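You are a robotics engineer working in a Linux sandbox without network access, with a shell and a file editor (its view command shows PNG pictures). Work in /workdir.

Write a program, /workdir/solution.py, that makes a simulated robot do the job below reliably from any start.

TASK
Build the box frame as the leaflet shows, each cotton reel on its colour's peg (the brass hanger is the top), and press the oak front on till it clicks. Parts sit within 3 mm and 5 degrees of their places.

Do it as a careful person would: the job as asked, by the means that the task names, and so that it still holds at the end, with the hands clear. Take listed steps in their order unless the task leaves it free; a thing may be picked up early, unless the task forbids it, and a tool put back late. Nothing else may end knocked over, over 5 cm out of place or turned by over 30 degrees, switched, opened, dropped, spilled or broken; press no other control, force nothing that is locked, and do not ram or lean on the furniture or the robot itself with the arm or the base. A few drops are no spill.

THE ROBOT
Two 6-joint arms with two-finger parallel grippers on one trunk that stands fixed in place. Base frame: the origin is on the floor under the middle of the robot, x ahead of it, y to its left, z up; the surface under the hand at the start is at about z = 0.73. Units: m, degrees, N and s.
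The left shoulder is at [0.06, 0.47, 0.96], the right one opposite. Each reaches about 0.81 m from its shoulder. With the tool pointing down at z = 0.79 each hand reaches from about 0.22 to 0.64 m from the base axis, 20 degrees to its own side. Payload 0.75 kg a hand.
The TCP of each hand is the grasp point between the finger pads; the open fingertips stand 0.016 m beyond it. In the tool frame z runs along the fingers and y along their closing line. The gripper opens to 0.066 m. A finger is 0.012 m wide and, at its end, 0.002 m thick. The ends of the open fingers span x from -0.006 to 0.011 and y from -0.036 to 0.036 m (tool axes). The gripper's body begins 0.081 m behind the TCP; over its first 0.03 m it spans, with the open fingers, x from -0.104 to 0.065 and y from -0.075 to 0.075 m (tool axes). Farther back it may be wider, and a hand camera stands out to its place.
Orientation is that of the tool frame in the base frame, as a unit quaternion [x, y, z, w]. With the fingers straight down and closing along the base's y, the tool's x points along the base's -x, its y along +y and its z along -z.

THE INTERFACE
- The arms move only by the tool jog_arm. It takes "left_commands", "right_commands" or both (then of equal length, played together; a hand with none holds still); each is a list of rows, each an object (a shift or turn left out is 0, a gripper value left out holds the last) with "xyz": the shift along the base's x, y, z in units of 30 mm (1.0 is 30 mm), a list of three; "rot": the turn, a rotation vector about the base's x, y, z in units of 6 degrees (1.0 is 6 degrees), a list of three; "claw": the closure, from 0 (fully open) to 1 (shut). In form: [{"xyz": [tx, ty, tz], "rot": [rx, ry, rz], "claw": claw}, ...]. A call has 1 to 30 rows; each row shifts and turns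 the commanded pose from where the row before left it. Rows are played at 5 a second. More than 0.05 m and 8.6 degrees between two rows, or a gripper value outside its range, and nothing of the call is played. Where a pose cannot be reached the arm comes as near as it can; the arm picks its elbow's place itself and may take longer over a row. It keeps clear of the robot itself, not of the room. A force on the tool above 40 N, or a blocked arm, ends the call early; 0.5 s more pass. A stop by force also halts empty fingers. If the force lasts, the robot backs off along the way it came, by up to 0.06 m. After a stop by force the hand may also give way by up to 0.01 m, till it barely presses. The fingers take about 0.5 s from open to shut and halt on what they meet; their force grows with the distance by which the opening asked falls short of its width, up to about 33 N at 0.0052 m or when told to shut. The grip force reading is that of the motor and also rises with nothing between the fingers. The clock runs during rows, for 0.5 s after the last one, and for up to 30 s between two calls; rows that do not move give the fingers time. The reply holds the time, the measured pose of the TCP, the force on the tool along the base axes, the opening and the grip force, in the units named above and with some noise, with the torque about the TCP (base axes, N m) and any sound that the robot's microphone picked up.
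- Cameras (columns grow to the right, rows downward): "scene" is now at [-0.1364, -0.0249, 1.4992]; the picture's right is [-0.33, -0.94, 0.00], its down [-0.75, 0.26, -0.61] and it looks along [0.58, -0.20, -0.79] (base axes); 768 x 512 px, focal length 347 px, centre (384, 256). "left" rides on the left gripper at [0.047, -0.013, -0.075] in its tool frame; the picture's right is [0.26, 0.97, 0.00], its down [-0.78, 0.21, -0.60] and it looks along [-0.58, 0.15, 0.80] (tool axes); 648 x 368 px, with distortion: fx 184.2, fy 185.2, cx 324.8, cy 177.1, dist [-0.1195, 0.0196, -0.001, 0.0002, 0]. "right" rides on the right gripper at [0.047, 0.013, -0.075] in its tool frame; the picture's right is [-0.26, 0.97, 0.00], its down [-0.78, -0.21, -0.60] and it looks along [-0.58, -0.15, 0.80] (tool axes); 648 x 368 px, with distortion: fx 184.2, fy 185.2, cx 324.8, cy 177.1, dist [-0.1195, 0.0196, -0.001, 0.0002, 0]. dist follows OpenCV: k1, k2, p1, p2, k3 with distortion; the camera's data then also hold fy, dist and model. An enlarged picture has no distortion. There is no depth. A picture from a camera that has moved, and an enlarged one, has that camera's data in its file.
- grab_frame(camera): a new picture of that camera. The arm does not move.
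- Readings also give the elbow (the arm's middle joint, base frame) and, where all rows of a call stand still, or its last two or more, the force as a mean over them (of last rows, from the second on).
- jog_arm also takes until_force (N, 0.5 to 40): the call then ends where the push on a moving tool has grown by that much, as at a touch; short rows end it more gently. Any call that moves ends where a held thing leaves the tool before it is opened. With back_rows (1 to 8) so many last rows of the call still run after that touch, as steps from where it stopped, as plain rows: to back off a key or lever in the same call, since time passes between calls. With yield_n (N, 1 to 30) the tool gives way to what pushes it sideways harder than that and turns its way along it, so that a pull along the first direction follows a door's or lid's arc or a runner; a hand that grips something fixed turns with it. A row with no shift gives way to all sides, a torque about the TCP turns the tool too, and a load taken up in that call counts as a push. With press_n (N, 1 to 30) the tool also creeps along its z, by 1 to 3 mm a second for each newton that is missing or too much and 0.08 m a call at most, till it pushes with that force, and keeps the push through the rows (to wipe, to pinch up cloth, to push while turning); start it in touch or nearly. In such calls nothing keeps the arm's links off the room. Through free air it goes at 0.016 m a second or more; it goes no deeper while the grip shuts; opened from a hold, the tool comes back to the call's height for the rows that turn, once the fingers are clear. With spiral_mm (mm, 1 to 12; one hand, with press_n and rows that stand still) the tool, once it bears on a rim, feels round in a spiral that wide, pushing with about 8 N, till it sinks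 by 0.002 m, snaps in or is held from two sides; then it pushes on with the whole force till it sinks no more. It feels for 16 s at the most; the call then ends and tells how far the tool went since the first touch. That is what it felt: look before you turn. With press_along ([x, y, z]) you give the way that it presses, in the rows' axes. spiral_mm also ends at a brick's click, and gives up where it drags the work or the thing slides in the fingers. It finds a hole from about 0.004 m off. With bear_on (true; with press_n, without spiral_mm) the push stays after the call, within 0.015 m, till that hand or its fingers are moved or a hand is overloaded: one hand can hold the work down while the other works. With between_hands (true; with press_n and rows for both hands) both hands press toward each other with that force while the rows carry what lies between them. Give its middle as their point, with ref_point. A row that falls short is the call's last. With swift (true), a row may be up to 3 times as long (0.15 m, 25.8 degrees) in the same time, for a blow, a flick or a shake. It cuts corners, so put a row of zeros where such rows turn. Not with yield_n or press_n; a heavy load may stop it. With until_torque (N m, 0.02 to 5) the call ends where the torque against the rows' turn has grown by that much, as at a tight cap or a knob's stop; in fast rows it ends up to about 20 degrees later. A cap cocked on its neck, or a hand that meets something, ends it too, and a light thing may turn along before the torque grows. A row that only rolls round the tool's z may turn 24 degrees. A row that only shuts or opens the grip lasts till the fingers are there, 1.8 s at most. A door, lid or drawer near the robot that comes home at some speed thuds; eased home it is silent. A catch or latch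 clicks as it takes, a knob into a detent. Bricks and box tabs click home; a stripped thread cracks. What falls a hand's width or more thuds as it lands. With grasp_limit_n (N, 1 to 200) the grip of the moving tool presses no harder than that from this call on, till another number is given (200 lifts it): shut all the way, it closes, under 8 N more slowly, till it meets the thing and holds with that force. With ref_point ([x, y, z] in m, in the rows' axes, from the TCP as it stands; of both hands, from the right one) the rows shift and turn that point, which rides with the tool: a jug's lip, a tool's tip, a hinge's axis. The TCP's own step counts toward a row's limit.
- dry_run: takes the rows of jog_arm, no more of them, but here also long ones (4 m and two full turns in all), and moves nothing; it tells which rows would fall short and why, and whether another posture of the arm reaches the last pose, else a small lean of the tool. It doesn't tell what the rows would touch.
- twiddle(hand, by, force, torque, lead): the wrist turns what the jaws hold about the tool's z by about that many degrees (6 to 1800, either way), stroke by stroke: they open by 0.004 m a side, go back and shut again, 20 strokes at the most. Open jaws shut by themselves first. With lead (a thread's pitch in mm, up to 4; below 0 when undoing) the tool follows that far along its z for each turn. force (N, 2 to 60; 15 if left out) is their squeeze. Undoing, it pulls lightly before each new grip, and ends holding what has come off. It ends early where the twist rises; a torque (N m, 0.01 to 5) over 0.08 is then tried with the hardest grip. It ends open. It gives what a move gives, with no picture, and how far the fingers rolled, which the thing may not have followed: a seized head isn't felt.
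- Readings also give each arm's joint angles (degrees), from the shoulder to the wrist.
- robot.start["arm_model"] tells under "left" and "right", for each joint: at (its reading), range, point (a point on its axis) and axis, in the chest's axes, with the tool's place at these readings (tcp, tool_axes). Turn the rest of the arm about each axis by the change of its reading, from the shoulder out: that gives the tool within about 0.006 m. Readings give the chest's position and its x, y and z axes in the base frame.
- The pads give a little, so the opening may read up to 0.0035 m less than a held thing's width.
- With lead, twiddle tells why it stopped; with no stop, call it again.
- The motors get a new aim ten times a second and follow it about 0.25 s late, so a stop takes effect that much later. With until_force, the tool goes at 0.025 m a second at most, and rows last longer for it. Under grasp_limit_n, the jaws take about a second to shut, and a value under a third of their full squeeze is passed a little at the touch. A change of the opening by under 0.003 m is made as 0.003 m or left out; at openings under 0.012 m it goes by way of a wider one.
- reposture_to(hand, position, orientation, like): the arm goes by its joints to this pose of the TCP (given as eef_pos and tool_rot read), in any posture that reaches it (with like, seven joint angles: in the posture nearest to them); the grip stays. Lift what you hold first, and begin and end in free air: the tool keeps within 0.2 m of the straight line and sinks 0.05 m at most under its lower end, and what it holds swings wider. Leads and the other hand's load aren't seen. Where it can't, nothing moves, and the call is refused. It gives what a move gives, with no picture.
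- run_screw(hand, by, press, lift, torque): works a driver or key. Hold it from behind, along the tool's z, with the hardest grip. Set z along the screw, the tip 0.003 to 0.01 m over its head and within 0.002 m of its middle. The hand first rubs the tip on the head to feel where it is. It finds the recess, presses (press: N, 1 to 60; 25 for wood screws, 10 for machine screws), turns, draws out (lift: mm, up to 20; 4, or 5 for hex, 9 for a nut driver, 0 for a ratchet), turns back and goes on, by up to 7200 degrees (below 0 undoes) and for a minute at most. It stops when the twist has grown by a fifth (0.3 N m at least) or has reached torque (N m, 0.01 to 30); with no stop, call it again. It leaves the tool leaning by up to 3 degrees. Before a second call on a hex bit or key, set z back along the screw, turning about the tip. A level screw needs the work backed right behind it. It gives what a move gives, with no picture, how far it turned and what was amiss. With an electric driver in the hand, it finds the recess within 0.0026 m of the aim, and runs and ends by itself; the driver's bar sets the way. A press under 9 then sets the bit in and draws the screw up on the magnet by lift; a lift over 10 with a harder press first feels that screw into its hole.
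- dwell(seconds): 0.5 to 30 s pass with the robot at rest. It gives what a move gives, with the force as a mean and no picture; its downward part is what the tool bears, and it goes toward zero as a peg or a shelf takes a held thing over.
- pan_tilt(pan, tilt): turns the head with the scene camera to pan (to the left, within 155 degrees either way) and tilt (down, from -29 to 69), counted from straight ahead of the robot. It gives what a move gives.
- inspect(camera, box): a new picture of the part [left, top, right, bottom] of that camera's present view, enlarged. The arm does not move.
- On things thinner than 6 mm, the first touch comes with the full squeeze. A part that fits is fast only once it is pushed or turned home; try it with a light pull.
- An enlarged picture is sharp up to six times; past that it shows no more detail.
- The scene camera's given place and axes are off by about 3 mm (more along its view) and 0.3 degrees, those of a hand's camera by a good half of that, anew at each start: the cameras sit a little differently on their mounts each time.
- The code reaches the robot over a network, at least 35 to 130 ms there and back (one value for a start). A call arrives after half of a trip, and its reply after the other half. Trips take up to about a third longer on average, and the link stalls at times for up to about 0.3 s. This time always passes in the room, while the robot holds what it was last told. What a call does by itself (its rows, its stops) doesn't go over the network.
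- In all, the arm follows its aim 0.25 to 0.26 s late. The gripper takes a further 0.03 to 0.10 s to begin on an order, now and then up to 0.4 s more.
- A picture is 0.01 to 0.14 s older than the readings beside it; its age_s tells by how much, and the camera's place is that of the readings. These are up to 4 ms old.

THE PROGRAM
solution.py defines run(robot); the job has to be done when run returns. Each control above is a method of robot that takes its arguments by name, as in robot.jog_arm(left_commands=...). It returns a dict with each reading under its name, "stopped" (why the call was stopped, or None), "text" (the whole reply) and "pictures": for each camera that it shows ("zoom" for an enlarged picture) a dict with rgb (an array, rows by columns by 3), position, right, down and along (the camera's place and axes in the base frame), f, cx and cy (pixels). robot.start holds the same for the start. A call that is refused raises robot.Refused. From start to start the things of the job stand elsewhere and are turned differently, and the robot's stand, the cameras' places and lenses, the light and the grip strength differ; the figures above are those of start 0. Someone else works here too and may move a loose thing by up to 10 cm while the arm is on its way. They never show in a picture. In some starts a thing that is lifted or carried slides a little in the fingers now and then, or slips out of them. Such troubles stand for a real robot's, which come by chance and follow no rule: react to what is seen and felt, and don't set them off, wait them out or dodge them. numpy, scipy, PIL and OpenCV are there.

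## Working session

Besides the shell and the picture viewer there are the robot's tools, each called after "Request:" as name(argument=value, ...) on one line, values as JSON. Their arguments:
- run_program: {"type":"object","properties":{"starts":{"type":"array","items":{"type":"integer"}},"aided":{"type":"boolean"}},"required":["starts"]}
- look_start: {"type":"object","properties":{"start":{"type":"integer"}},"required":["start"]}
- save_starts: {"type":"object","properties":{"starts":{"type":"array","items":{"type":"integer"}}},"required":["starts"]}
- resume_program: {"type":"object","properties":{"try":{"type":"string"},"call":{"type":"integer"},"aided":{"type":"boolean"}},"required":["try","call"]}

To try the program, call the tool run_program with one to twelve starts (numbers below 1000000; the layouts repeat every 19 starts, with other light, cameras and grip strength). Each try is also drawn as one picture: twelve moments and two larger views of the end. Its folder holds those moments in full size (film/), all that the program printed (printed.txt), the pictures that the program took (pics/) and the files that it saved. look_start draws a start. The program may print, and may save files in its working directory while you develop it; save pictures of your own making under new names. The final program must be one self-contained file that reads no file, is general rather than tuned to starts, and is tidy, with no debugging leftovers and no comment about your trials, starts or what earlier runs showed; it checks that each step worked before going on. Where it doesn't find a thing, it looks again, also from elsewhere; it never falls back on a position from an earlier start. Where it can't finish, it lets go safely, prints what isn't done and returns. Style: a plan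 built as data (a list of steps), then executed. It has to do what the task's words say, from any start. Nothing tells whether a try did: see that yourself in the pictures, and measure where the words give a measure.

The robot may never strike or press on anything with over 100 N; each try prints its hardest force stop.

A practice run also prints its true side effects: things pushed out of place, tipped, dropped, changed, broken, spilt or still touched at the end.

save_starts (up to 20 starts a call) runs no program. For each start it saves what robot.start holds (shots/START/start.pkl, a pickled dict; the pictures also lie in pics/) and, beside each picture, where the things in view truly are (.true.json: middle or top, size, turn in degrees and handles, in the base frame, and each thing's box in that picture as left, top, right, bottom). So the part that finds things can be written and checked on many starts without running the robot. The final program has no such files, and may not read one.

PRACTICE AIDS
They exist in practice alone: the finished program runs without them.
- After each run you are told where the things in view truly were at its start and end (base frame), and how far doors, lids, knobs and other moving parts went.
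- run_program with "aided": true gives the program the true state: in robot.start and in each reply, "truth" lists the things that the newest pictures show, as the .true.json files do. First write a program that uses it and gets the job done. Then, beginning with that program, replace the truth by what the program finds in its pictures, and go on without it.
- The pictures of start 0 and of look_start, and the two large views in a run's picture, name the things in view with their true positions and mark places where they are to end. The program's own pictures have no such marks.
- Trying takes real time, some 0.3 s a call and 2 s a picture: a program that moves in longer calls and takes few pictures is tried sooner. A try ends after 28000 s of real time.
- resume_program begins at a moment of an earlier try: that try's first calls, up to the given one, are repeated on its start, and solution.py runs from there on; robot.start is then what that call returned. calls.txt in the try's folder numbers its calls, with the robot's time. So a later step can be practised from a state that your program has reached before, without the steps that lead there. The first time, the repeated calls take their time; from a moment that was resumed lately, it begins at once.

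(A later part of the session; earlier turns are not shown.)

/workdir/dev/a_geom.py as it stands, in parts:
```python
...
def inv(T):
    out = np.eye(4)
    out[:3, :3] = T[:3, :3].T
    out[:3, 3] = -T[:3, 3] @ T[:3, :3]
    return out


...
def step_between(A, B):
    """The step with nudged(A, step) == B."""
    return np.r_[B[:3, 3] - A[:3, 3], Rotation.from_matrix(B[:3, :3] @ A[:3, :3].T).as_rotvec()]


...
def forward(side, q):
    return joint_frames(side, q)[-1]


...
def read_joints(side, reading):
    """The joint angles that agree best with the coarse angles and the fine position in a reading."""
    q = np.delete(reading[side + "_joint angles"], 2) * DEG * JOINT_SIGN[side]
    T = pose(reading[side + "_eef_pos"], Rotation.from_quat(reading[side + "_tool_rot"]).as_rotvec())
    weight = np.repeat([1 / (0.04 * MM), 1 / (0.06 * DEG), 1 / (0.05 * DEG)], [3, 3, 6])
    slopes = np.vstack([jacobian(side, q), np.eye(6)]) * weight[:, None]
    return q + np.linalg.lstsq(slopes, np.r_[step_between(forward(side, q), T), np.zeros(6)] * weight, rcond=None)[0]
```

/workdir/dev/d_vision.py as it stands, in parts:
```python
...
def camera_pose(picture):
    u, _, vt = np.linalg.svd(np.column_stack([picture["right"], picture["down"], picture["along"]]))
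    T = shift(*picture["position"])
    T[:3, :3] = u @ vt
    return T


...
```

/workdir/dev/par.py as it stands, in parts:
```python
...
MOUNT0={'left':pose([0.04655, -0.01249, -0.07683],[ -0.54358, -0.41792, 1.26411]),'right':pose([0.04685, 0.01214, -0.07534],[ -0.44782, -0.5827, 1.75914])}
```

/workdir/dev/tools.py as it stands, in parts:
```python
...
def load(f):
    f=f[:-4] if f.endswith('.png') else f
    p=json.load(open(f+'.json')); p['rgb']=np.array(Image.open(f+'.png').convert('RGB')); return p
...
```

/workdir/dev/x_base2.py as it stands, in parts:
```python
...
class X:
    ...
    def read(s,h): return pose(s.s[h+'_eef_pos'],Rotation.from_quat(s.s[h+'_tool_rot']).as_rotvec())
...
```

```bash
cd /workdir; cat dev/b_solids.py dev/d_vision.py
```

```text
# ---------------------------------------------------------------- bodies made of convex solids

COLOURS = {
    "table": (150, 142, 130), "board": (125, 92, 58), "beech": (208, 158, 102), "felt": (178, 168, 140),
    "brass": (150, 115, 35), "paint": (235, 232, 220), "walnut": (108, 64, 44), "birch": (222, 188, 118),
    "oak": (185, 136, 70), "rack": (158, 134, 92), "robot": (52, 50, 48), "hole": (55, 40, 25),
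    "red": (170, 45, 38), "orange": (220, 128, 42), "yellow": (225, 195, 50), "green": (58, 132, 55),
    "blue": (48, 88, 170), "purple": (110, 55, 142), "pink": (208, 126, 152), "black": (47, 46, 44),
    "white": (225, 222, 212),
}


class Solid:
    """The convex hull of some points, in one material."""

    def __init__(self, points, material):
        self.points, self.material = np.array(points, float), material
        hull = ConvexHull(self.points)
        _, first, face = np.unique(np.round(hull.equations * [1e3, 1e3, 1e3, 1e4] + 0.123), axis=0,
                                   return_index=True, return_inverse=True)
        face = face.ravel()
        self.planes = hull.equations[first]
        self.edges = np.array([(*np.delete(corners, k), face[i], face[j]) for i, corners in enumerate(hull.simplices)
                               for k, j in enumerate(hull.neighbors[i]) if i < j and face[i] != face[j]])
        self.low, self.high = self.points.min(0), self.points.max(0)


class Body:
    """A rigid thing, with points along its edges to match against pictures."""

    def __init__(self, parts, spacing=3 * MM):
        self.solids = [Solid(*part) for part in parts]
        self.corners = np.vstack([s.points for s in self.solids])
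        self.low, self.high = self.corners.min(0), self.corners.max(0)
        ends, shares, normals, lengths, first = [], [], [], [], 0
        for s in self.solids:
            for a, b, f, g in s.edges:
                length = norm(s.points[a] - s.points[b])
                count = max(1, round(length / spacing))
                shares += list((np.arange(count) + 0.5) / count)
                ends += [(first + a, first + b)] * count
                normals += [s.planes[[f, g], :3]] * count
                lengths += [length / count] * count
            first += len(s.points)
        self.ends, self.shares = np.array(ends), np.array(shares)[:, None]
        self.normals, self.lengths = np.array(normals), np.array(lengths)
        a, b = self.corners[self.ends.T]
        self.points, self.tangents = a + self.shares * (b - a), unit(b - a)


def meets_box(origin, slope, low, high):
    a, b = (low - origin) * slope, (high - origin) * slope
    return np.maximum(np.minimum(a, b).max(1), 0) <= np.maximum(a, b).min(1)


def cast(eye, rays, scene):
    """Follow rays into a list of (body, pose) on the table: distance, expected log colour, index (-1: table)."""
    depth = np.where(rays[:, 2] < -1e-6, (TABLE - 0.02 - eye[2]) / np.minimum(rays[:, 2], -1e-6), 1e3)
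    colour = np.tile(np.log(COLOURS["table"]), (len(rays), 1))
    owner = np.full(len(rays), -1)
    for index, (body, T) in enumerate(scene):
        origin, ways = apply(inv(T), eye), rays @ T[:3, :3]
        slope = 1 / np.where(np.abs(ways) < 1e-12, 1e-12, ways)
        near = np.flatnonzero(meets_box(origin, slope, body.low, body.high))
        slope = slope[near]
        for solid in body.solids if len(near) else ():
            ids = near[meets_box(origin, slope, solid.low, solid.high)]
            if not len(ids):
                continue
            rate = ways[ids] @ solid.planes[:, :3].T
            t = -(solid.planes[:, :3] @ origin + solid.planes[:, 3]) / np.where(rate == 0, 1e-12, rate)
            entries = np.where(rate < 0, t, -np.inf)
            entry = entries.max(1)
            hit = (entry > 0) & (entry < np.where(rate >= 0, t, np.inf).min(1)) & (entry < depth[ids])
            upward = solid.planes[entries[hit].argmax(1), :3] @ T[2, :3]
            ids = ids[hit]
            depth[ids], owner[ids] = entry[hit], index
            colour[ids] = np.log(COLOURS[solid.material]) + 0.42 * (upward[:, None] - 1)
    return depth, colour, owner


def block(x0, x1, y0, y1, z0, z1):
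    return list(itertools.product((x0, x1), (y0, y1), (z0, z1)))


def slabs(*layers):
    """The corners of centred rectangles, each given as (half x, half y, z)."""
    return [(i * x, j * y, z) for x, y, z in layers for i in (-1, 1) for j in (-1, 1)]


def lathe(rings, x=0.0, y=0.0, count=24):
    """The corners of circles about one upright axis, each given as (radius, z)."""
    grow = 1 + (np.pi / count) ** 2 / 3
    return [(x + grow * r * np.cos(a), y + grow * r * np.sin(a), z)
            for r, z in rings for a in np.arange(count) * 2 * np.pi / count]


def moulding(half_x, half_y, profile):
    """The four mitred sides of a rectangular frame; the profile is (outward from the half sizes, z)."""
    return ([[(i * (half_x + d), j * (half_y + d), z) for d, z in profile for j in (-1, 1)] for i in (-1, 1)]
            + [[(i * (half_x + d), j * (half_y + d), z) for d, z in profile for i in (-1, 1)] for j in (-1, 1)])


def millimetres(parts):
    return [(np.array(points, float) * MM, material) for points, material in parts]


# ---------------------------------------------------------------- pictures, and fitting bodies to their edges

def camera_pose(picture):
    u, _, vt = np.linalg.svd(np.column_stack([picture["right"], picture["down"], picture["along"]]))
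    T = shift(*picture["position"])
    T[:3, :3] = u @ vt
    return T


class View:
    """A picture with the pose that its camera is believed to have."""

    def __init__(self, picture, T=None):
        self.T = camera_pose(picture) if T is None else T
        self.rgb = cv2.GaussianBlur(np.asarray(picture["rgb"], np.float32), (0, 0), 0.6)
        self.size = np.array(self.rgb.shape[1::-1])
        self.focal = np.array([picture["f"], picture.get("fy", picture["f"])])
        self.centre = np.array([picture["cx"], picture["cy"]]) - 0.5
        self.lens = np.array(picture.get("dist", np.zeros(5)), float)

    @property
    def eye(self):
        return self.T[:3, 3]

    def distort(self, xy):
        k1, k2, p1, p2, k3 = self.lens
        x, y = xy[..., 0], xy[..., 1]
        r = x * x + y * y
        return np.stack([x * k + 2 * p1 * x * y + p2 * (r + 2 * x * x),
                         y * k + p1 * (r + 2 * y * y) + 2 * p2 * x * y], -1)

    def project(self, points):
        p = apply(inv(self.T), points)
        return self.distort(p[..., :2] / np.maximum(p[..., 2:], 1e-3)) * self.focal + self.centre

    def rays(self, pixels):
        seen = xy = (np.asarray(pixels) - self.centre) / self.focal
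        for _ in range(25 if self.lens.any() else 0):
            xy = xy + 0.8 * (seen - self.distort(xy))
        return unit(np.concatenate([xy, np.ones_like(xy[..., :1])], -1)) @ self.T[:3, :3].T

    def on_plane(self, pixels, z):
        rays = self.rays(pixels)
        return self.eye + rays * (z - self.eye[2]) / rays[..., 2:]

    def shows(self, pixels, margin=3):
        return ((pixels > margin) & (pixels < self.size - 1 - margin)).all(-1)

    def sample(self, pixels):
        return cv2.remap(self.rgb, np.float32(np.clip(pixels, -9, 9999)), None, cv2.INTER_CUBIC,
                         borderMode=cv2.BORDER_REPLICATE)


# Brightness counts for less than hue, since shadows change it.
WEIGH_COLOUR = np.array([[1 / 3, 1 / 3, 1 / 3], [1.1, 0, -1.1], [0.9, -1.8, 0.9]]).T


class Edges:
    """The edge points of a body that a view should show, and how well the picture answers beside each."""
    PITCH = 0.5

    def __init__(self, view, body, T, others, reach, most=900):
        points, R = apply(T, body.points), T[:3, :3]
        facing = np.einsum("nkj,nj->nk", body.normals, unit(view.eye - points) @ R) > 0.0
        sharp = (body.normals[:, 0] * body.normals[:, 1]).sum(1) < 0.85
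        ids = np.flatnonzero(facing.any(1) & (sharp | ~facing.all(1)) & view.shows(view.project(points), 4))
        ids = ids[::1 + len(ids) // (4 * most)]
        points = points[ids]
        at = view.project(points)
        along = view.project(points + 1e-5 * body.tangents[ids] @ R.T) - at
        span = norm(along) * 1e5 * body.lengths[ids]
        across = unit(along)[:, ::-1] * [1, -1]
        rays = np.vstack([unit(points - view.eye), view.rays(at + 0.3 * across), view.rays(at - 0.3 * across),
                          view.rays(at + 1.5 * across), view.rays(at - 1.5 * across)])
        depth, colour, owner = cast(view.eye, rays, [(body, T)] + list(others))
        depth, owner, colour = depth.reshape(5, -1), owner.reshape(5, -1), (colour @ WEIGH_COLOUR).reshape(5, -1, 3)
        distance = norm(points - view.eye)
        close, wide = colour[1] - colour[2], colour[3] - colour[4]
        keep = np.flatnonzero((depth[0] > distance - 0.3 * MM) & (norm(close) > 0.2) & (norm(wide) > 0.2)
                              & ((close * wide).sum(1) > 0.45 * (wide * wide).sum(1)) & (span > 0.7)
                              & ~((owner > 0) & (depth < distance - 2 * MM)).any(0))
        keep = keep[np.unique(np.linspace(0, len(keep) - 1, min(most, len(keep))).astype(int))]
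        self.ids, self.points, self.at, self.across = ids[keep], points[keep], at[keep], across[keep]
        self.contrast = wide[keep]
        self.weight = np.clip(span[keep] / 4, 0, 1) * np.clip(norm(self.contrast) / 0.6, 0, 1)
        self.reach, self.view = reach, view
        moves = np.stack([((view.project(self.points + 1e-5 * e) - self.at) * self.across).sum(1) * 1e5
                          for e in np.eye(3)], 1)
        self.slopes = np.hstack([moves, np.cross(self.points - T[:3, 3], moves)])
        self.answer = self.read_profiles() if len(keep) else np.zeros((0, 4 * reach + 1))

    def read_profiles(self):
        """The change of colour across each edge, as a share of the expected one, at offsets within reach."""
        offsets = np.arange(-self.reach - 1, self.reach + 1.01, self.PITCH)
        line = self.at[:, None] + offsets[:, None] * self.across[:, None]
        beside = (self.across[:, ::-1] * [-1, 1])[:, None]
        rgb = sum(self.view.sample(line + k * beside) for k in (-1, 0, 1)) / 3
        self.colours = rgb
        change = (rgb[:, 4:] - rgb[:, :-4]) / (gaussian_filter1d(rgb, 12, axis=1)[:, 2:-2] + 6) @ WEIGH_COLOUR
        ahead = np.einsum("nsc,nc->ns", change, unit(self.contrast))
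        aside = np.sqrt(np.maximum((change ** 2).sum(2) - ahead ** 2, 0))
        return (ahead - 0.3 * aside) / (0.6 * np.clip(norm(self.contrast), 0.3, 1.5))[:, None]

    def nearest(self, window):
        """For each point the offset of the best edge near it, and how strong that is (0: none)."""
        r = self.answer
        offsets = (np.arange(1, r.shape[1] - 1) * self.PITCH) - self.reach
        peak = (r[:, 1:-1] >= r[:, :-2]) & (r[:, 1:-1] > r[:, 2:]) & (r[:, 1:-1] > 0.2) & (np.abs(offsets) <= window)
        merit = np.where(peak, np.minimum(r[:, 1:-1], 1.2) * np.exp(-(offsets / window) ** 2), 0)
        rows, k = np.arange(len(r)), merit.argmax(1)
        a, b, c = r[rows, k], r[rows, k + 1], r[rows, k + 2]
        fine = np.clip(0.5 * (a - c) / np.minimum(a - 2 * b + c, -1e-6), -0.5, 0.5)
        return offsets[k] + fine * self.PITCH, np.where(merit[rows, k] > 0, np.clip(b / 0.6, 0, 1), 0)

    def search(self, freedom, rng):
        """The likeliest step, in units of the columns of freedom, by a narrowing random search."""
        pick = rng.permutation(len(self.at))[:300]
        slopes, weight, answer = self.slopes[pick] @ freedom, self.weight[pick], np.clip(self.answer[pick], 0, 0.7)
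        answer[:, [0, -1]] = 0
        count = freedom.shape[1]
        stiffness = slopes.T @ slopes / len(pick)
        steps = np.vstack([np.zeros(count), rng.normal(size=(900, count))])
        for blur in np.geomspace(max(self.reach / 7, 1), 0.7, 6):
            soft = gaussian_filter1d(maximum_filter1d(answer, 1 + 2 * int(blur), axis=1), blur / self.PITCH, axis=1)
            jitter = np.linalg.cholesky(np.linalg.inv(stiffness / (0.7 * blur) ** 2 + 5 * np.eye(count)))
            for _ in range(2):
                k = np.clip(np.rint((steps @ slopes.T + self.reach) / self.PITCH), 0, soft.shape[1] - 1).astype(int)
                merit = soft[np.arange(len(pick)), k] @ weight / weight.sum() - 0.003 * (steps ** 2).sum(1)
                best = steps[np.argsort(-merit)[:25]]
                steps = np.vstack([best, np.repeat(best, 12, 0) + rng.normal(size=(300, count)) @ jitter.T])
        return best[0]


class Fit:
    """A body's pose in a view, sought near a guess. The columns of freedom are the guess's likely errors."""

    def __init__(self, view, body, guess, freedom, others=()):
        self.T, self.match, self.count, self.spread = guess, 0.0, 0.0, freedom @ freedom.T
        rng = np.random.default_rng(0)
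        step = np.zeros(freedom.shape[1])
        edges = Edges(view, body, guess, others, 4, 300)
        if len(edges.at) < 8:
            return
        reach = int(np.clip(2.5 * np.percentile(norm(edges.slopes @ freedom), 80), 4, 70))
        for share in (1, 0.3) if reach > 15 else (1,):
            edges = Edges(view, body, self.T, others, max(4, int(reach * share)), 300)
            if len(edges.at) < 8:
                return
            step += share * edges.search(share * freedom, rng)
            self.T = nudged(guess, freedom @ step)
        for window in (3, 2):
            self.edges = edges = Edges(view, body, self.T, others, 4)
            if len(edges.at) < 8:
                return
            offset, strength = edges.nearest(window)
            slopes, more = edges.slopes @ freedom, np.zeros_like(step)
            for scale in window * np.array([0.5, 0.35, 0.25, 0.2, 0.2]):
                weight = edges.weight * strength / (1 + ((offset - slopes @ more) / scale) ** 2)
                stiffness = slopes.T @ (slopes * weight[:, None]) + np.eye(len(step))
                more = np.linalg.solve(stiffness, slopes.T @ (weight * offset) - step)
            step += more
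            self.T = nudged(guess, freedom @ step)
        self.miss = offset - slopes @ more
        self.good = (strength > 0) & (np.abs(self.miss) < 1.0)
        self.count = edges.weight @ self.good
        self.match = self.count / edges.weight.sum()
        self.spread = freedom @ np.linalg.inv(stiffness) @ freedom.T


def loose(shifts, turns, T=None):
    """Freedom for a Fit: errors along and about the base's axes or those of T, in mm and degrees."""
    R = np.eye(3) if T is None else T[:3, :3]
    return np.kron(np.eye(2), R) * np.r_[np.ones(3) * shifts * MM, np.ones(3) * turns * DEG]
```

```bash
cd /workdir; cat dev/par.py dev/tools.py; cat solution.py
```

```text
# parametric shapes for measuring
def back_parts(P):
    g=lambda k:P[k]
    parts=[(slabs((122,107,0),(122,107,g('bz'))),'board'),
      (slabs((g('px'),g('px')-15,g('bz')),(g('px'),g('px')-15,g('pz')-g('pc')),(g('px')-g('pc'),g('px')-15-g('pc'),g('pz'))),'felt')]
    parts+=[(p,'beech') for p in moulding(100,85,[(g('ri'),g('bz')),(g('ri'),g('rz')-g('c1z')),(g('ri')+g('c1'),g('rz')),(g('ro')-g('c2'),g('rz')),(g('ro'),g('rz')-g('c2z')),(g('ro'),g('bz'))])]
    parts+=[(lathe([(g('pr'),g('pz')),(g('pr'),g('ph')-g('pt')),(g('pr2'),g('ph'))],i*g('dx'),j*g('dy'),16),'beech') for i in(-1,0,1) for j in (-1,0,1)]
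    parts.append((lathe([(g('hr'),0),(g('hr'),g('hz'))],0,g('hy'),16)+block(-g('hw'),g('hw'),106,107,0,g('hz')),'brass'))
    return millimetres(parts)
BACK0=dict(bz=8,px=94.5,pz=18,pc=1.0,ri=3.55,ro=7.8,rz=17.2,c1=1.5,c1z=1.0,c2=0.3,c2z=0.6,pr=2.95,pr2=1.7,ph=36,pt=2.2,dx=65,dy=55,hr=14,hy=122.7,hz=1.2,hw=22.3)
def finger_parts(P,sg):
    g=lambda k:P[k]
    pts=[(x,sg*y,z) for x,y,z in [(g('x0'),0,16),(g('x1'),0,16),(g('x0'),g('t0'),16),(g('x1'),g('t0'),16),(g('X0'),g('i'),-40),(g('X1'),g('i'),-40),(g('X2'),g('t1'),-40),(g('X3'),g('t1'),-40)]]
    return millimetres([(pts,'robot')])
FING0=dict(x0=-3,x1=3,t0=2,X0=-24,X1=24,t1=22,X2=-20,X3=20,i=0)
def plate(outline,t):
    return [(p[0],s*(t/2-(p[2] if len(p)>2 else 0)),p[1]) for p in outline for s in (-1,1)]
def mir(o): return [(-p[0],)+tuple(p[1:]) for p in o]
def strip_parts(P):
    g=lambda k:P[k]; H=g('H')/2; t=g('t'); B=g('B')/2; L=g('L')/2; s=g('s'); w=g('w'); fx=g('fx'); fz=g('fz')
    if g('up'):
        zs=H-g('d')
        bar=[(B,zs),(B,-H+g('ez')),(B-g('ex'),-H,g('cy'))]; mid=[(s-w,zs),(s-w,H-fz),(s-w-fx,H)]; out=[(s+w,zs),(s+w,H-fz),(s+w+fx,H),(B,H),(B,zs)]
    else:
        zs=-H+g('d')
        bar=[(B,zs),(B,H)]; mid=[(s-w,zs),(s-w,-H+fz),(s-w-fx,-H,g('cy'))]; out=[(s+w,zs),(s+w,-H+fz),(s+w+fx,-H,g('cy')),(B-g('ex'),-H,g('cy')),(B,-H+fz),(B,zs)]
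    O=[bar+mir(bar),mid+mir(mid),out,mir(out)]
    if g('tab'): tab=[(B,H),(L,H),(L,H-g('tab')),(B,H-g('tab'))]; O+=[tab,mir(tab)]
    return millimetres([(plate(o,t),P['mat']) for o in O])
LL0=dict(mat='paint',up=1,H=42,t=8,B=206,L=206,s=32.5,w=3,fx=1.5,fz=3,d=12,ez=3,ex=1,cy=1.5,tab=0)
SL0=dict(LL0,B=159,L=159,s=27.5)
LD0=dict(LL0,mat='walnut',H=32,t=5,B=189,d=16,tab=12,cy=1)
SD0=dict(LD0,mat='birch',up=0,B=159,L=176,s=27.5)
def reel_parts(P,c='blue'):
    g=lambda k:P[k]
    return millimetres([(lathe([(g('R'),-14),(g('R'),-14+g('f'))]),'beech'),(lathe([(g('R'),14-g('f')),(g('R'),13.9)]),'beech'),(lathe([(g('r'),-14+g('f')),(g('r'),14-g('f'))]),c),(lathe([(g('l'),13),(g('l'),13.95)]),c),(lathe([(g('h'),13),(g('h'),14)],count=12),'hole')])
REEL0=dict(R=13,f=3,r=12.2,l=10.5,h=3.6)
def front_parts(P):
    g=lambda k:P[k]
    return millimetres([(p,'oak') for p in moulding(g('X'),g('X')-15,[(0,0),(0,g('H')-g('lip')),(-g('wall'),0),(-g('wall'),g('H')-g('lip'))])+moulding(g('X'),g('X')-15,[(0,g('H')-g('lip')),(0,g('H')),(-g('top')+g('c'),g('H')),(-g('top'),g('H')-g('cz')),(-g('top'),g('H')-g('lip'))])])
FRONT0=dict(X=122,H=53,lip=8,wall=14,top=23,c=3,cz=3)
def rack_parts(P):
    g=lambda k:P[k]; parts=[(slabs((g('X'),g('Y'),0),(g('X'),g('Y'),6)),'rack')]
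    ys=[(k-3.5)*36 for k in range(8)]; ts=[4+g('gap')]*4+[2.5+g('gap')]*4
    lo=[-g('Y')]+[y+t for y,t in zip(ys,ts)]; hi=[y-t for y,t in zip(ys,ts)]+[g('Y')]
    parts+=[(block(s*g('cx')-g('cw'),s*g('cx')+g('cw'),a,b,6,g('ch')),'rack') for a,b in zip(lo,hi) for s in (-1,1)]
    return millimetres(parts)
RACK0=dict(X=65,Y=144,gap=0.6,cx=52,cw=5,ch=20)
def full_rack_parts(P,S=None):
    parts=rack_parts(P)
    for k,Q in enumerate(np.repeat(S or [LL0,SL0,LD0,SD0],2)):
        parts+=[(p+[0,(k-3.5)*0.036,0.006+Q['H']/2000],m) for p,m in strip_parts(Q)]
    return parts
def hand_mask(w):
    parts=[(block(-30,32,-78,78,-115,-64),'robot')]
    for s in (-1,1):
        h=w*500
        parts.append(([(x,s*(h+y),z) for x0,x1,t,z in [(-6,8,4,18),(-30,32,24,-36),(-30,32,36,-70)] for x in (x0,x1) for y in (-0.5,t)],'robot'))
    return Body(millimetres(parts),1)
def adjust(fn,P,keys,obs,its=3,prior=1.0,win=2.5):
    """obs: list of [view,T,others,freedom]; refines P[keys] and the poses"""
    P=dict(P); P0=dict(P)
    for it in range(its):
        B=Body(fn(P)); D=[]
        for k in keys:
            V=np.vstack([p for p,m in fn(dict(P,**{k:P[k]+0.01}))]); dV=(V-B.corners)/0.01
            D.append(dV[B.ends[:,0]]*(1-B.shares)+dV[B.ends[:,1]]*B.shares)
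        D=np.stack(D,-1); H=np.eye(len(keys))/prior**2; b=-np.array([P[k]-P0[k] for k in keys])/prior**2; keep=[]; rs=[]
        for o in obs:
            v,T,oth,fr=o; e=Edges(v,B,T,oth,5,2000)
            if len(e.at)<10: continue
            off,st=e.nearest(win); w=e.weight*st/(1+(off/(win/3))**2)
            A=np.einsum('nj,njk->nk',e.slopes[:,:3]@T[:3,:3],D[e.ids]); C=e.slopes@fr
            Ci=np.linalg.inv(C.T@(C*w[:,None])+np.eye(C.shape[1])); CA=C.T@(A*w[:,None]); Cb=C.T@(w*off)
            H+=A.T@(A*w[:,None])-CA.T@Ci@CA; b+=A.T@(w*off)-CA.T@Ci@Cb; keep.append((o,Ci,CA,Cb)); rs+=list(off[st>0])
        d=np.linalg.solve(H,b)
        for o,Ci,CA,Cb in keep: o[1]=nudged(o[1],o[3]@(Ci@(Cb-CA@d)))
        for k,x in zip(keys,d): P[k]=round(P[k]+float(x),3)
    print('med',round(np.median(np.abs(rs)),3),' '.join(f'{k}={P[k]:.2f}({s:.2f})' for k,s in zip(keys,np.sqrt(np.diag(np.linalg.inv(H))))))
    return P
def truth_box(t):
    y=t['yaw']*DEG; T=pose((*t['centre'][:2],TABLE),(0,0,y)); return T@shift(y=-0.0145)
def truth(i): return json.load(open(f'/workdir/shots/{i%19}/pics/000_scene.true.json'))['things']
def truth_rack(tr):
    c=np.array([t['centre'] for t in tr[1:9]]); d=np.polyfit(np.arange(8),c[:,:2],1)[0]
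    return pose((*c.mean(0)[:2],TABLE),(0,0,np.arctan2(-d[0],d[1])))
MOUNT0={'left':pose([0.04655, -0.01249, -0.07683],[ -0.54358, -0.41792, 1.26411]),'right':pose([0.04685, 0.01214, -0.07534],[ -0.44782, -0.5827, 1.75914])}
import sys,pickle,json,glob,os,time
from PIL import Image
for f in sorted(glob.glob('/workdir/dev/[a-w]_*.py')): exec(compile(open(f).read(),f,'exec'))
exec(open('/workdir/dev/par.py').read())
np.set_printoptions(precision=2,suppress=True,linewidth=200)
def load(f):
    f=f[:-4] if f.endswith('.png') else f
    p=json.load(open(f+'.json')); p['rgb']=np.array(Image.open(f+'.png').convert('RGB')); return p
def draw(view,items,sc=2,crop=None):
    im=cv2.resize(np.clip(view.rgb,0,255).astype('u1'),None,fx=sc,fy=sc,interpolation=cv2.INTER_CUBIC)
    for it in items:
        if isinstance(it,Fit):
            if not hasattr(it,'edges'): continue
            pts,good=it.edges.at,it.good
        elif isinstance(it,Edges): pts,good=it.at,np.full(len(it.at),2)
        else: pts,good=np.atleast_2d(it),np.full(len(np.atleast_2d(it)),2)
        for p,g in zip(pts,good):
            u,v=np.rint((p+0.5)*sc-0.5).astype(int)
            if 0<=u<im.shape[1]-1 and 0<=v<im.shape[0]-1: im[v:v+(2 if sc>1 else 1),u:u+(2 if sc>1 else 1)]=[(255,0,0),(0,255,0),(0,255,255)][int(g)]
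    if crop: im=im[int(crop[1]*sc):int(crop[3]*sc),int(crop[0]*sc):int(crop[2]*sc)]
    return im
def sheet(ims,cols,out='/tmp/a.png'):
    h=max(i.shape[0] for i in ims); w=max(i.shape[1] for i in ims); rows=(len(ims)+cols-1)//cols
    M=np.zeros((rows*h,cols*w,3),'u1')
    for k,i in enumerate(ims): M[k//cols*h:k//cols*h+i.shape[0],k%cols*w:k%cols*w+i.shape[1]]=i
    Image.fromarray(M).save(out)
def label(im,t):
    im=np.ascontiguousarray(im); cv2.putText(im,str(t),(3,14),0,0.5,(255,0,255),1); return im
U=np.array([1e3]*3+[1/DEG]*3)
def rd(r,h): return pose(r[h+'_eef_pos'],Rotation.from_quat(r[h+'_tool_rot']).as_rotvec())
import itertools

import cv2
import numpy as np
from scipy.ndimage import gaussian_filter1d, maximum_filter1d
from scipy.optimize import least_squares
from scipy.spatial import ConvexHull
from scipy.spatial.transform import Rotation

MM, DEG = 0.001, np.pi / 180
TABLE = 0.73
UP = np.array([0.0, 0.0, 1.0])


# ---------------------------------------------------------------- poses (4 x 4 matrices)

def pose(shift=(0, 0, 0), turn=(0, 0, 0)):
    """The pose with this shift and this rotation vector."""
    T = np.eye(4)
    T[:3, :3] = cv2.Rodrigues(np.array(turn, float))[0]
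    T[:3, 3] = shift
    return T


def shift(x=0.0, y=0.0, z=0.0):
    return pose((x, y, z))


def turn(x=0.0, y=0.0, z=0.0):
    return pose(turn=(x, y, z))


def inv(T):
    out = np.eye(4)
    out[:3, :3] = T[:3, :3].T
    out[:3, 3] = -T[:3, 3] @ T[:3, :3]
    return out


def apply(T, points):
    return np.asarray(points) @ T[:3, :3].T + T[:3, 3]


def norm(v):
    return np.linalg.norm(v, axis=-1)


def unit(v):
    return v / np.maximum(norm(v), 1e-12)[..., None]


def nudged(T, step):
    """T shifted by step[:3] and turned about its own origin by step[3:], both in the outer frame."""
    out = pose(turn=step[3:]) @ T
    out[:3, 3] = T[:3, 3] + step[:3]
    return out


def step_between(A, B):
    """The step with nudged(A, step) == B."""
    return np.r_[B[:3, 3] - A[:3, 3], Rotation.from_matrix(B[:3, :3] @ A[:3, :3].T).as_rotvec()]


def yaw_of(T):
    return np.arctan2(T[1, 0], T[0, 0])


def level(T, z):
    """T set upright at the height z."""
    return pose((T[0, 3], T[1, 3], z), (0, 0, yaw_of(T)))


# ---------------------------------------------------------------- the arms' kinematics

UPPER_ARM, FOREARM, HAND, ELBOW_BEND = 0.3061, 0.3002, 0.2001, 11.16 * DEG
SHOULDER = {"left": np.array([0.06, 0.47, 0.96]), "right": np.array([0.06, -0.47, 0.96])}
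JOINT_SIGN = {"left": np.array([-1, 1, 1, -1, 1, -1]), "right": np.ones(6)}
JOINT_LOW = np.array([-175, -104, 2, -175, -105, -175]) * DEG
JOINT_HIGH = np.array([175, 70, 178, 175, 126, 175]) * DEG


def joint_frames(side, q):
    """The frames of the six links, each at its joint, and of the tool."""
    waist = pose(SHOULDER[side], (0, 0, q[0]))
    upper = waist @ turn(y=q[1] + ELBOW_BEND)
    fore = upper @ pose((0, 0, UPPER_ARM), (0, q[2] - ELBOW_BEND, 0))
    roll = fore @ pose((0, 0, FOREARM), (0, 0, q[3]))
    wrist = roll @ turn(y=q[4])
    hand = wrist @ turn(z=q[5])
    return [waist, upper, fore, roll, wrist, hand, hand @ shift(z=HAND)]


def forward(side, q):
    return joint_frames(side, q)[-1]


def jacobian(side, q):
    frames = joint_frames(side, q)
    axes = np.array([F[:3, k] for F, k in zip(frames, (2, 1, 1, 2, 1, 2))])
    levers = frames[-1][:3, 3] - np.array([F[:3, 3] for F in frames[:6]])
    return np.hstack([np.cross(axes, levers), axes]).T


def inverse(side, T, near=None):
    """Joint angles (elbow up) for a tool pose, or None beyond the reach; the limits are not checked."""
    x, y, z = T[:3, 3] - HAND * T[:3, 2] - SHOULDER[side]
    bend = (x * x + y * y + z * z - UPPER_ARM ** 2 - FOREARM ** 2) / (2 * UPPER_ARM * FOREARM)
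    if abs(bend) > 1:
        return None
    bend = np.arccos(bend)
    lean = np.arctan2(np.hypot(x, y), z) - np.arctan2(FOREARM * np.sin(bend), UPPER_ARM + FOREARM * np.cos(bend))
    waist = np.arctan2(y, x)
    W = (turn(z=waist) @ turn(y=lean + bend))[:3, :3].T @ T[:3, :3]
    q = np.array([waist, lean - ELBOW_BEND, bend + ELBOW_BEND, np.arctan2(W[1, 2], W[0, 2]),
                  np.arccos(np.clip(W[2, 2], -1, 1)), np.arctan2(W[2, 1], -W[2, 0])])
    if near is not None:
        q += np.round((near - q) / (2 * np.pi)) * 2 * np.pi
    return q


def read_joints(side, reading):
    """The joint angles that agree best with the coarse angles and the fine position in a reading."""
    q = np.delete(reading[side + "_joint angles"], 2) * DEG * JOINT_SIGN[side]
    T = pose(reading[side + "_eef_pos"], Rotation.from_quat(reading[side + "_tool_rot"]).as_rotvec())
    weight = np.repeat([1 / (0.04 * MM), 1 / (0.06 * DEG), 1 / (0.05 * DEG)], [3, 3, 6])
    slopes = np.vstack([jacobian(side, q), np.eye(6)]) * weight[:, None]
    return q + np.linalg.lstsq(slopes, np.r_[step_between(forward(side, q), T), np.zeros(6)] * weight, rcond=None)[0]
import pickle,time
np.set_printoptions(precision=2,suppress=True,linewidth=200)
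U=np.array([1e3]*3+[1/DEG]*3)
def tool(p,yaw=0,lean=0,roll=0): return pose(p,(0,0,yaw*DEG))@turn(y=np.pi-lean*DEG)@turn(x=roll*DEG)
class X:
    def __init__(s,robot):
        s.r=robot; s.s=dict(robot.start); s.log=[]; s.cmd={h:s.read(h) for h in SHOULDER}
    def call(s,name,tag=None,**kw):
        r=getattr(s.r,name)(**kw)
        s.s.update({k:v for k,v in r.items() if k!='pictures'})
        s.log.append(dict(name=name,tag=tag,kw=kw,cmd=dict(s.cmd),s={k:v for k,v in s.s.items() if k not in('pictures','arm_model')},pictures=r['pictures']))
        if r['stopped']: print(len(s.log),'STOPPED',r['stopped'])
        return r
    def read(s,h): return pose(s.s[h+'_eef_pos'],Rotation.from_quat(s.s[h+'_tool_rot']).as_rotvec())
    def play(s,h,Ts,claw=None,**kw):
        for k in range(0,len(Ts),30):
            rows=[]
            for T in Ts[k:k+30]:
                d=step_between(s.cmd[h],T); s.cmd[h]=T; rows.append({'xyz':list(d[:3]/0.03),'rot':list(d[3:]/6/DEG)})
                if claw is not None: rows[-1]['claw']=claw
            r=s.call('jog_arm',**{h+'_commands':rows},**kw)
        return r
    def go(s,h,T,step=0.03,**kw):
        d=step_between(s.cmd[h],T); n=int(max(1,np.ceil(norm(d[:3])/step),np.ceil(norm(d[3:])/8/DEG)))
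        return s.play(h,[nudged(s.cmd[h],d*(k+1)/n) for k in range(n)],**kw)
    def sz(s,p,P,w,tag=None):
        d=np.asarray(P)-p['position']; z=d@p['along']; u,v=p['cx']+p['f']*(d@p['right'])/z, p['cy']+p['f']*(d@p['down'])/z
        w=w*p['f']/347; hh=w*2/3; u=np.clip(u,w/2,768-w/2); v=np.clip(v,hh/2,512-hh/2)
        return s.call('inspect',tag,camera='scene',box=[int(u-w/2),int(v-hh/2),int(u+w/2),int(v+hh/2)])
    def save(s): pickle.dump(s.log,open('log.pkl','wb'))
def truth_box(t):
    y=t['yaw']*DEG; T=pose((*t['centre'][:2],TABLE),(0,0,y)); return T@shift(y=-0.0145)
HALF=np.array([0.08,0.9,0.42,0.2,0.22,0.05])*DEG
def run(robot):
    x=X(robot); rng=np.random.default_rng(1)
    for h in SHOULDER: x.cmd[h]=tool(x.cmd[h][:3,3])
    x.go('left',tool([0.33,0.45,1.05])); h='right'
    st={'s':np.zeros(6)}
    def Q(): return read_joints(h,x.s)
    def step(dq,n=1,comp=0.8,dither=0):
        q=Q(); qc=inverse(h,x.cmd[h],q); s=st['s']
        want=np.clip(dq/(np.array([.04,.12,.12,.1,.08,.1])*DEG),-1,1)
        lead=np.abs(want)**2*(np.sign(dq)-s)*HALF*comp
        path=[qc+lead+dq*(k+1)/n for k in range(n)]
        if dither: path+=[path[-1]+a*DEG*np.array([0.15,0,0,.5,.5,.5]) for a in (1,-1,.8,-.65,.5,-.35,0)]
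        x.play(h,[forward(h,a) for a in path]+[forward(h,path[-1])])
        mv=Q()-q; s=np.clip(s+(lead+dq-mv)/HALF,-1,1); st['s']=np.where(np.abs(mv)>0.12*DEG,np.sign(mv),s)
        if dither: st['s'][[0,3,4,5]]=0
    def correct(T,gain):
        q=Q(); e=step_between(forward(h,q),T); W=1/np.array([.3*MM,.3*MM,1.5*MM,1*DEG,1*DEG,.15*DEG])
        A=np.vstack([jacobian(h,q)*W[:,None],np.diag(1/(np.array([2,.4,.4,1,1,2])*DEG))])
        return gain*np.linalg.lstsq(A,np.r_[e*W,np.zeros(6)],rcond=None)[0]
    err=lambda T: step_between(T,forward(h,Q()))*U
    for k in range(18):
        mode=k%3
        P,lean=[([0.47,-0.06,0.85],22),([0.38,-0.15,0.85],0)][k//3%2]
        T=tool(P+rng.normal(size=3)*[0.015,0.015,0],rng.uniform(10,80),lean)
        x.go(h,shift(z=0.05)@T); q=Q(); x.go(h,shift(z=0.015)@T); st['s']=np.sign(Q()-q); e0=err(shift(z=0.015)@T)
        step(inverse(h,T,Q())-Q(),3); line=f'{mode} {e0[:3].round(1)} :'
        for it in range(10):
            e=err(T); line+=f' {norm(e[:2]):.1f}'
            if norm(e[:2])<0.4 and abs(e[5])<0.2: break
            step(correct(T,[0.8,0.6,0.9][mode]),comp=[0.8,0.4,np.array([0,.8,.8,0,0,0])][mode],dither=mode==2)
        line+=f' {e[2:].round(1)} down'
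        for it in range(3):
            q=Q(); step(inverse(h,shift(z=-0.004)@forward(h,q),q)-q,3); line+=f' {err(T)[:3].round(1)}'
        print(line)
```

View /workdir/start0/pics/000_scene.png

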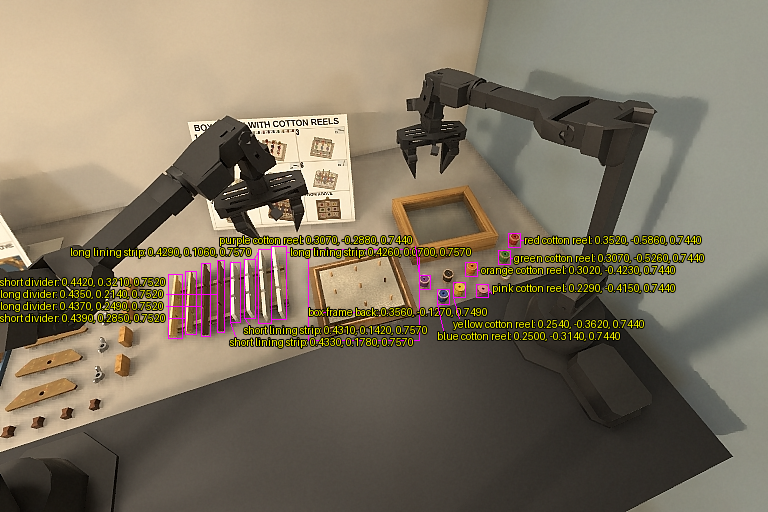

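```bash
cd /workdir; cat dev/x_base2.py dev/mont.py; ls runs/006_start5 runs/006_start5/pics | head -80; python3 -c "
import json
t=json.load(open('shots/0/pics/000_scene.true.json'))
print(t.keys()); 
for x in t['things'][:3]+t['things'][-1:]: print(x)
"; head -20 runs/006_start5/calls.txt
```

```text
import pickle,time
np.set_printoptions(precision=2,suppress=True,linewidth=200)
U=np.array([1e3]*3+[1/DEG]*3)
def tool(p,yaw=0,lean=0,roll=0): return pose(p,(0,0,yaw*DEG))@turn(y=np.pi-lean*DEG)@turn(x=roll*DEG)
class X:
    def __init__(s,robot):
        s.r=robot; s.s=dict(robot.start); s.log=[]; s.cmd={h:s.read(h) for h in SHOULDER}
    def call(s,name,tag=None,**kw):
        r=getattr(s.r,name)(**kw)
        s.s.update({k:v for k,v in r.items() if k!='pictures'})
        s.log.append(dict(name=name,tag=tag,kw=kw,cmd=dict(s.cmd),s={k:v for k,v in s.s.items() if k not in('pictures','arm_model')},pictures=r['pictures']))
        if r['stopped']: print(len(s.log),'STOPPED',r['stopped'])
        return r
    def read(s,h): return pose(s.s[h+'_eef_pos'],Rotation.from_quat(s.s[h+'_tool_rot']).as_rotvec())
    def play(s,h,Ts,claw=None,**kw):
        for k in range(0,len(Ts),30):
            rows=[]
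            for T in Ts[k:k+30]:
                d=step_between(s.cmd[h],T); s.cmd[h]=T; rows.append({'xyz':list(d[:3]/0.03),'rot':list(d[3:]/6/DEG)})
                if claw is not None: rows[-1]['claw']=claw
            r=s.call('jog_arm',**{h+'_commands':rows},**kw)
        return r
    def go(s,h,T,step=0.03,**kw):
        d=step_between(s.cmd[h],T); n=int(max(1,np.ceil(norm(d[:3])/step),np.ceil(norm(d[3:])/8/DEG)))
        return s.play(h,[nudged(s.cmd[h],d*(k+1)/n) for k in range(n)],**kw)
    def sz(s,p,P,w,tag=None):
        d=np.asarray(P)-p['position']; z=d@p['along']; u,v=p['cx']+p['f']*(d@p['right'])/z, p['cy']+p['f']*(d@p['down'])/z
        w=w*p['f']/347; hh=w*2/3; u=np.clip(u,w/2,768-w/2); v=np.clip(v,hh/2,512-hh/2)
        return s.call('inspect',tag,camera='scene',box=[int(u-w/2),int(v-hh/2),int(u+w/2),int(v+hh/2)])
    def save(s): pickle.dump(s.log,open('log.pkl','wb'))
def truth_box(t):
    y=t['yaw']*DEG; T=pose((*t['centre'][:2],TABLE),(0,0,y)); return T@shift(y=-0.0145)
#!/usr/bin/env python3
import sys
from PIL import Image, ImageDraw
# mont.py out cols scale files...
out,cols,sc=sys.argv[1],int(sys.argv[2]),float(sys.argv[3]); fs=sys.argv[4:]
ims=[Image.open(f).convert('RGB') for f in fs]
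ims=[i.resize((int(i.width*sc),int(i.height*sc)),Image.LANCZOS) for i in ims]
w=max(i.width for i in ims);h=max(i.height for i in ims)
M=Image.new('RGB',(w*cols,h*((len(ims)+cols-1)//cols)))
for k,i in enumerate(ims):
    ImageDraw.Draw(i).text((3,3),fs[k].split('/')[-1][:-4],fill=(255,0,255))
    M.paste(i,(w*(k%cols),h*(k//cols)))
M.save(out)
runs/006_start5:
calls.txt
film
film.png
log.pkl
pics
printed.txt
solution.py

runs/006_start5/pics:
000_left.json
000_left.png
000_right.json
000_right.png
000_scene.json
000_scene.png
005_scene.json
005_scene.png
006_zoom.json
006_zoom.png
007_zoom.json
007_zoom.png
008_zoom.json
008_zoom.png
009_zoom.json
009_zoom.png
013_right.json
013_right.png
015_right.json
015_right.png
018_right.json
018_right.png
020_right.json
020_right.png
022_right.json
022_right.png
025_right.json
025_right.png
027_right.json
027_right.png
029_right.json
029_right.png
032_right.json
032_right.png
034_right.json
034_right.png
037_right.json
037_right.png
039_right.json
039_right.png
042_right.json
042_right.png
044_right.json
044_right.png
047_right.json
047_right.png
049_right.json
049_right.png
051_right.json
051_right.png
054_right.json
054_right.png
056_right.json
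056_right.png
058_right.json
058_right.png
061_right.json
061_right.png
063_right.json
063_right.png
065_right.json
065_right.png
068_right.json
068_right.png
070_right.json
070_right.png
073_right.json
073_right.png
075_right.json
075_right.png
dict_keys(['time_s', 'things'])
{'name': 'box frame back', 'centre': [0.356, -0.127, 0.749], 'size': [0.244, 0.243, 0.038], 'yaw': -94.0, 'tilt': 0, 'foot_top_z': [0.73, 0.768], 'box': [308, 249, 419, 340]}
{'name': 'long lining strip', 'centre': [0.426, 0.07, 0.757], 'size': [0.206, 0.008, 0.042], 'yaw': -3.0, 'tilt': 0, 'foot_top_z': [0.736, 0.778], 'box': [271, 246, 286, 319]}
{'name': 'long lining strip', 'centre': [0.429, 0.106, 0.757], 'size': [0.206, 0.008, 0.042], 'yaw': -3.0, 'tilt': 0, 'foot_top_z': [0.736, 0.778], 'box': [258, 249, 271, 323]}
{'name': 'pink cotton reel', 'centre': [0.229, -0.415, 0.744], 'size': [0.026, 0.026, 0.028], 'yaw': -89.0, 'tilt': 0, 'foot_top_z': [0.73, 0.758], 'box': [476, 284, 488, 297]}
1 3.2 s jog_arm
2 7.2 s jog_arm
3 8.3 s pan_tilt
4 8.3 s grab_frame
5 8.4 s inspect
6 8.5 s inspect
7 8.6 s inspect
8 8.7 s inspect
9 11.9 s jog_arm
10 14.7 s jog_arm
11 14.8 s grab_frame
12 18.1 s jog_arm
13 18.1 s grab_frame
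14 20.7 s jog_arm
15 20.8 s grab_frame
16 22.4 s jog_arm
17 22.5 s grab_frame
18 24.9 s jog_arm
19 24.9 s grab_frame
20 27.9 s jog_arm
```

```bash
cd /workdir; cat > /tmp/t.py <<'E'
exec(open('/workdir/dev/tools.py').read())
L=pickle.load(open('runs/006_start5/log.pkl','rb'))
for e in L[:9]:
    for k,p in e['pictures'].items(): print(e['name'],e['tag'],k,{a:b for a,b in p.items() if a!='rgb'},e['kw'])
print(L[8]['s'])
for d in ['005_start0','004_start0']:
  if os.path.exists(f'runs/{d}/log.pkl'):
    L=pickle.load(open(f'runs/{d}/log.pkl','rb')); n=0
    for i,e in enumerate(L):
        if e['name']=='inspect' and e['kw']['camera']!='scene' and n<1:
            n+=1
            for ee in L[i-1:i+1]:
                for k,p in ee['pictures'].items(): print(ee['name'],k,{a:b for a,b in p.items() if a!='rgb'},ee['kw'])
for i in range(0,20,4):
    s=pickle.load(open(f'shots/{i}/start.pkl','rb'))
    for h in ['left','right']:
        p=s['pictures'][h]; M=inv(forward(h,read_joints(h,s)))@camera_pose(p); print(i,h,step_between(MOUNT0[h],M)*U,p['f'],p['fy'],p['cx'],p['cy'])
E
python3 /tmp/t.py
```

```text
grab_frame scene scene {'position': array([-0.13, -0.01,  1.51]), 'right': array([-0.09, -1.  ,  0.  ]), 'down': array([-0.73,  0.06, -0.68]), 'along': array([ 0.68, -0.06, -0.73]), 'f': 354.8, 'cx': 384.0, 'cy': 256.0, 'age_s': 0.124} {'camera': 'scene'}
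inspect leaflet zoom {'position': array([-0.13, -0.01,  1.51]), 'right': array([-0.09, -1.  ,  0.  ]), 'down': array([-0.73,  0.06, -0.68]), 'along': array([ 0.68, -0.06, -0.73]), 'f': 1326.1, 'cx': 486.8, 'cy': 470.9, 'age_s': 0.114} {'camera': 'scene', 'box': [254, 130, 459, 267]}
inspect box zoom {'position': array([-0.13, -0.01,  1.51]), 'right': array([-0.09, -1.  ,  0.  ]), 'down': array([-0.73,  0.06, -0.68]), 'along': array([ 0.68, -0.06, -0.73]), 'f': 1661.7, 'cx': 360.6, 'cy': 33.6, 'age_s': 0.125} {'camera': 'scene', 'box': [307, 249, 471, 358]}
inspect rack zoom {'position': array([-0.13, -0.01,  1.51]), 'right': array([-0.09, -1.  ,  0.  ]), 'down': array([-0.73,  0.06, -0.68]), 'along': array([ 0.68, -0.06, -0.73]), 'f': 1566.2, 'cx': 878.3, 'cy': 26.5, 'age_s': 0.115} {'camera': 'scene', 'box': [185, 250, 359, 366]}
inspect front zoom {'position': array([-0.13, -0.01,  1.51]), 'right': array([-0.09, -1.  ,  0.  ]), 'down': array([-0.73,  0.06, -0.68]), 'along': array([ 0.68, -0.06, -0.73]), 'f': 1157.2, 'cx': -31.8, 'cy': 143.5, 'age_s': 0.128} {'camera': 'scene', 'box': [394, 212, 629, 369]}
{'stopped': None, 'text': "t: 11.9\nleft_eef_pos: [0.3296, 0.4984, 1.0468]\nleft_tool_rot: [-0.001, 1.0, -0.01, -0.013]\nleft_force: [0.7, 0.4, 0.9]\nleft_moment: [0.03, 0.21, 0.02]\nleft_gripper_width: 0.0659\nleft_grasp_force: 0.1\nleft_joint angles: [-6.7, -15.5, 0.0, 109.1, 0.9, 88.1, -6.6]\nleft_elbow: [0.0369, 0.4671, 1.2649]\nright_eef_pos: [0.3476, -0.2507, 0.9486]\nright_tool_rot: [-0.012, 1.0, 0.016, -0.001]\nright_force: [-9.6, -7.7, -1.9]\nright_moment: [-0.15, 0.38, 0.04]\nright_gripper_width: 0.0659\nright_grasp_force: 0.0\nright_joint angles: [36.5, 3.6, 0.0, 107.4, 1.6, 68.1, 34.5]\nright_elbow: [0.123, -0.423, 1.256]\nright joints allow a turn about the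 tool's z of: [140.0, -210.0]\nchest position: [-0.0001, -0.0002, 0.9599]\nchest axes: [[1.0, 0.0, 0.0], [0.0, 1.0, 0.0], [0.0, 0.0, 1.0]]\nhead pan, tilt: [-5.0, 46.9]\nstops so far: 1, the hardest at 49 N", 't': 11.9, 'left_eef_pos': [0.3296, 0.4984, 1.0468], 'left_tool_rot': [-0.001, 1.0, -0.01, -0.013], 'left_force': [0.7, 0.4, 0.9], 'left_moment': [0.03, 0.21, 0.02], 'left_gripper_width': 0.0659, 'left_grasp_force': 0.1, 'left_joint angles': [-6.7, -15.5, 0.0, 109.1, 0.9, 88.1, -6.6], 'left_elbow': [0.0369, 0.4671, 1.2649], 'right_eef_pos': [0.3476, -0.2507, 0.9486], 'right_tool_rot': [-0.012, 1.0, 0.016, -0.001], 'right_force': [-9.6, -7.7, -1.9], 'right_moment': [-0.15, 0.38, 0.04], 'right_gripper_width': 0.0659, 'right_grasp_force': 0.0, 'right_joint angles': [36.5, 3.6, 0.0, 107.4, 1.6, 68.1, 34.5], 'right_elbow': [0.123, -0.423, 1.256], 'chest position': [-0.0001, -0.0002, 0.9599], 'chest axes': [[1.0, 0.0, 0.0], [0.0, 1.0, 0.0], [0.0, 0.0, 1.0]], 'head pan, tilt': [-5.0, 46.9], 'truth': [{'name': 'box frame back', 'centre': [0.435, -0.069, 0.749], 'size': [0.244, 0.243, 0.038], 'yaw': -87.0, 'tilt': 0, 'foot_top_z': [0.73, 0.768]}, {'name': 'long lining strip', 'centre': [0.443, 0.125, 0.757], 'size': [0.206, 0.008, 0.042], 'yaw': 15.0, 'tilt': 0, 'foot_top_z': [0.736, 0.778]}, {'name': 'long lining strip', 'centre': [0.434, 0.16, 0.757], 'size': [0.206, 0.008, 0.042], 'yaw': 15.0, 'tilt': 0, 'foot_top_z': [0.736, 0.778]}, {'name': 'short lining strip', 'centre': [0.424, 0.195, 0.757], 'size': [0.159, 0.008, 0.042], 'yaw': 15.0, 'tilt': 0, 'foot_top_z': [0.736, 0.778]}, {'name': 'short lining strip', 'centre': [0.415, 0.23, 0.757], 'size': [0.159, 0.008, 0.042], 'yaw': 15.0, 'tilt': 0, 'foot_top_z': [0.736, 0.778]}, {'name': 'long divider', 'centre': [0.406, 0.265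, 0.752], 'size': [0.206, 0.005, 0.032], 'yaw': 15.0, 'tilt': 0, 'foot_top_z': [0.736, 0.768]}, {'name': 'long divider', 'centre': [0.397, 0.299, 0.752], 'size': [0.206, 0.005, 0.032], 'yaw': 15.0, 'tilt': 0, 'foot_top_z': [0.736, 0.768]}, {'name': 'short divider', 'centre': [0.387, 0.334, 0.752], 'size': [0.176, 0.005, 0.032], 'yaw': 15.0, 'tilt': 0, 'foot_top_z': [0.736, 0.768]}, {'name': 'short divider', 'centre': [0.378, 0.369, 0.752], 'size': [0.176, 0.005, 0.032], 'yaw': 15.0, 'tilt': 0, 'foot_top_z': [0.736, 0.768]}, {'name': 'red cotton reel', 'centre': [0.304, -0.527, 0.744], 'size': [0.026, 0.026, 0.028], 'yaw': -116.0, 'tilt': 0, 'foot_top_z': [0.73, 0.758]}, {'name': 'orange cotton reel', 'centre': [0.322, -0.39, 0.744], 'size': [0.026, 0.026, 0.028], 'yaw': -97.0, 'tilt': 0, 'foot_top_z': [0.73, 0.758]}, {'name': 'yellow cotton reel', 'centre': [0.263, -0.313, 0.744], 'size': [0.026, 0.026, 0.028], 'yaw': -82.0, 'tilt': 0, 'foot_top_z': [0.73, 0.758]}, {'name': 'green cotton reel', 'centre': [0.239, -0.472, 0.744], 'size': [0.026, 0.026, 0.028], 'yaw': -102.0, 'tilt': 0, 'foot_top_z': [0.73, 0.758]}, {'name': 'blue cotton reel', 'centre': [0.249, -0.228, 0.744], 'size': [0.026, 0.026, 0.028], 'yaw': -122.0, 'tilt': 0, 'foot_top_z': [0.73, 0.758]}, {'name': 'purple cotton reel', 'centre': [0.322, -0.272, 0.744], 'size': [0.026, 0.026, 0.028], 'yaw': -89.0, 'tilt': 0, 'foot_top_z': [0.73, 0.758]}, {'name': 'pink cotton reel', 'centre': [0.255, -0.358, 0.744], 'size': [0.026, 0.026, 0.028], 'yaw': 1.0, 'tilt': 0, 'foot_top_z': [0.73, 0.758]}], "left joints allow a turn about the tool's z of": [160.0, -180.0], "right joints allow a turn about the tool's z of": [140.0, -210.0], 'stops so far': '1, the hardest at 49 N', 'stopped in row 16 (right hand)': 'the force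 on the tool passed its limit at 49 N (the readings are from after the stop); the commanded pose is now the measured one', 'taken': '', '3.74 times; it has an f, cx and cy of its own': '', '4.68 times; it has an f, cx and cy of its own': '', '4.41 times; it has an f, cx and cy of its own': '', '3.26 times; it has an f, cx and cy of its own': ''}Traceback (most recent call last):
  File "/tmp/t.py", line 10, in <module>
    if e['name']=='inspect' and e['kw']['camera']!='scene' and n<1:
       ~^^^^^^^^
TypeError: tuple indices must be integers or slices, not str
```

```bash
cd /workdir; python3 dev/mont.py /tmp/a.png 2 1 runs/006_start{5,3,18}/pics/005_scene.png runs/006_start5/pics/009_zoom.png
```

```text
(no output)
```

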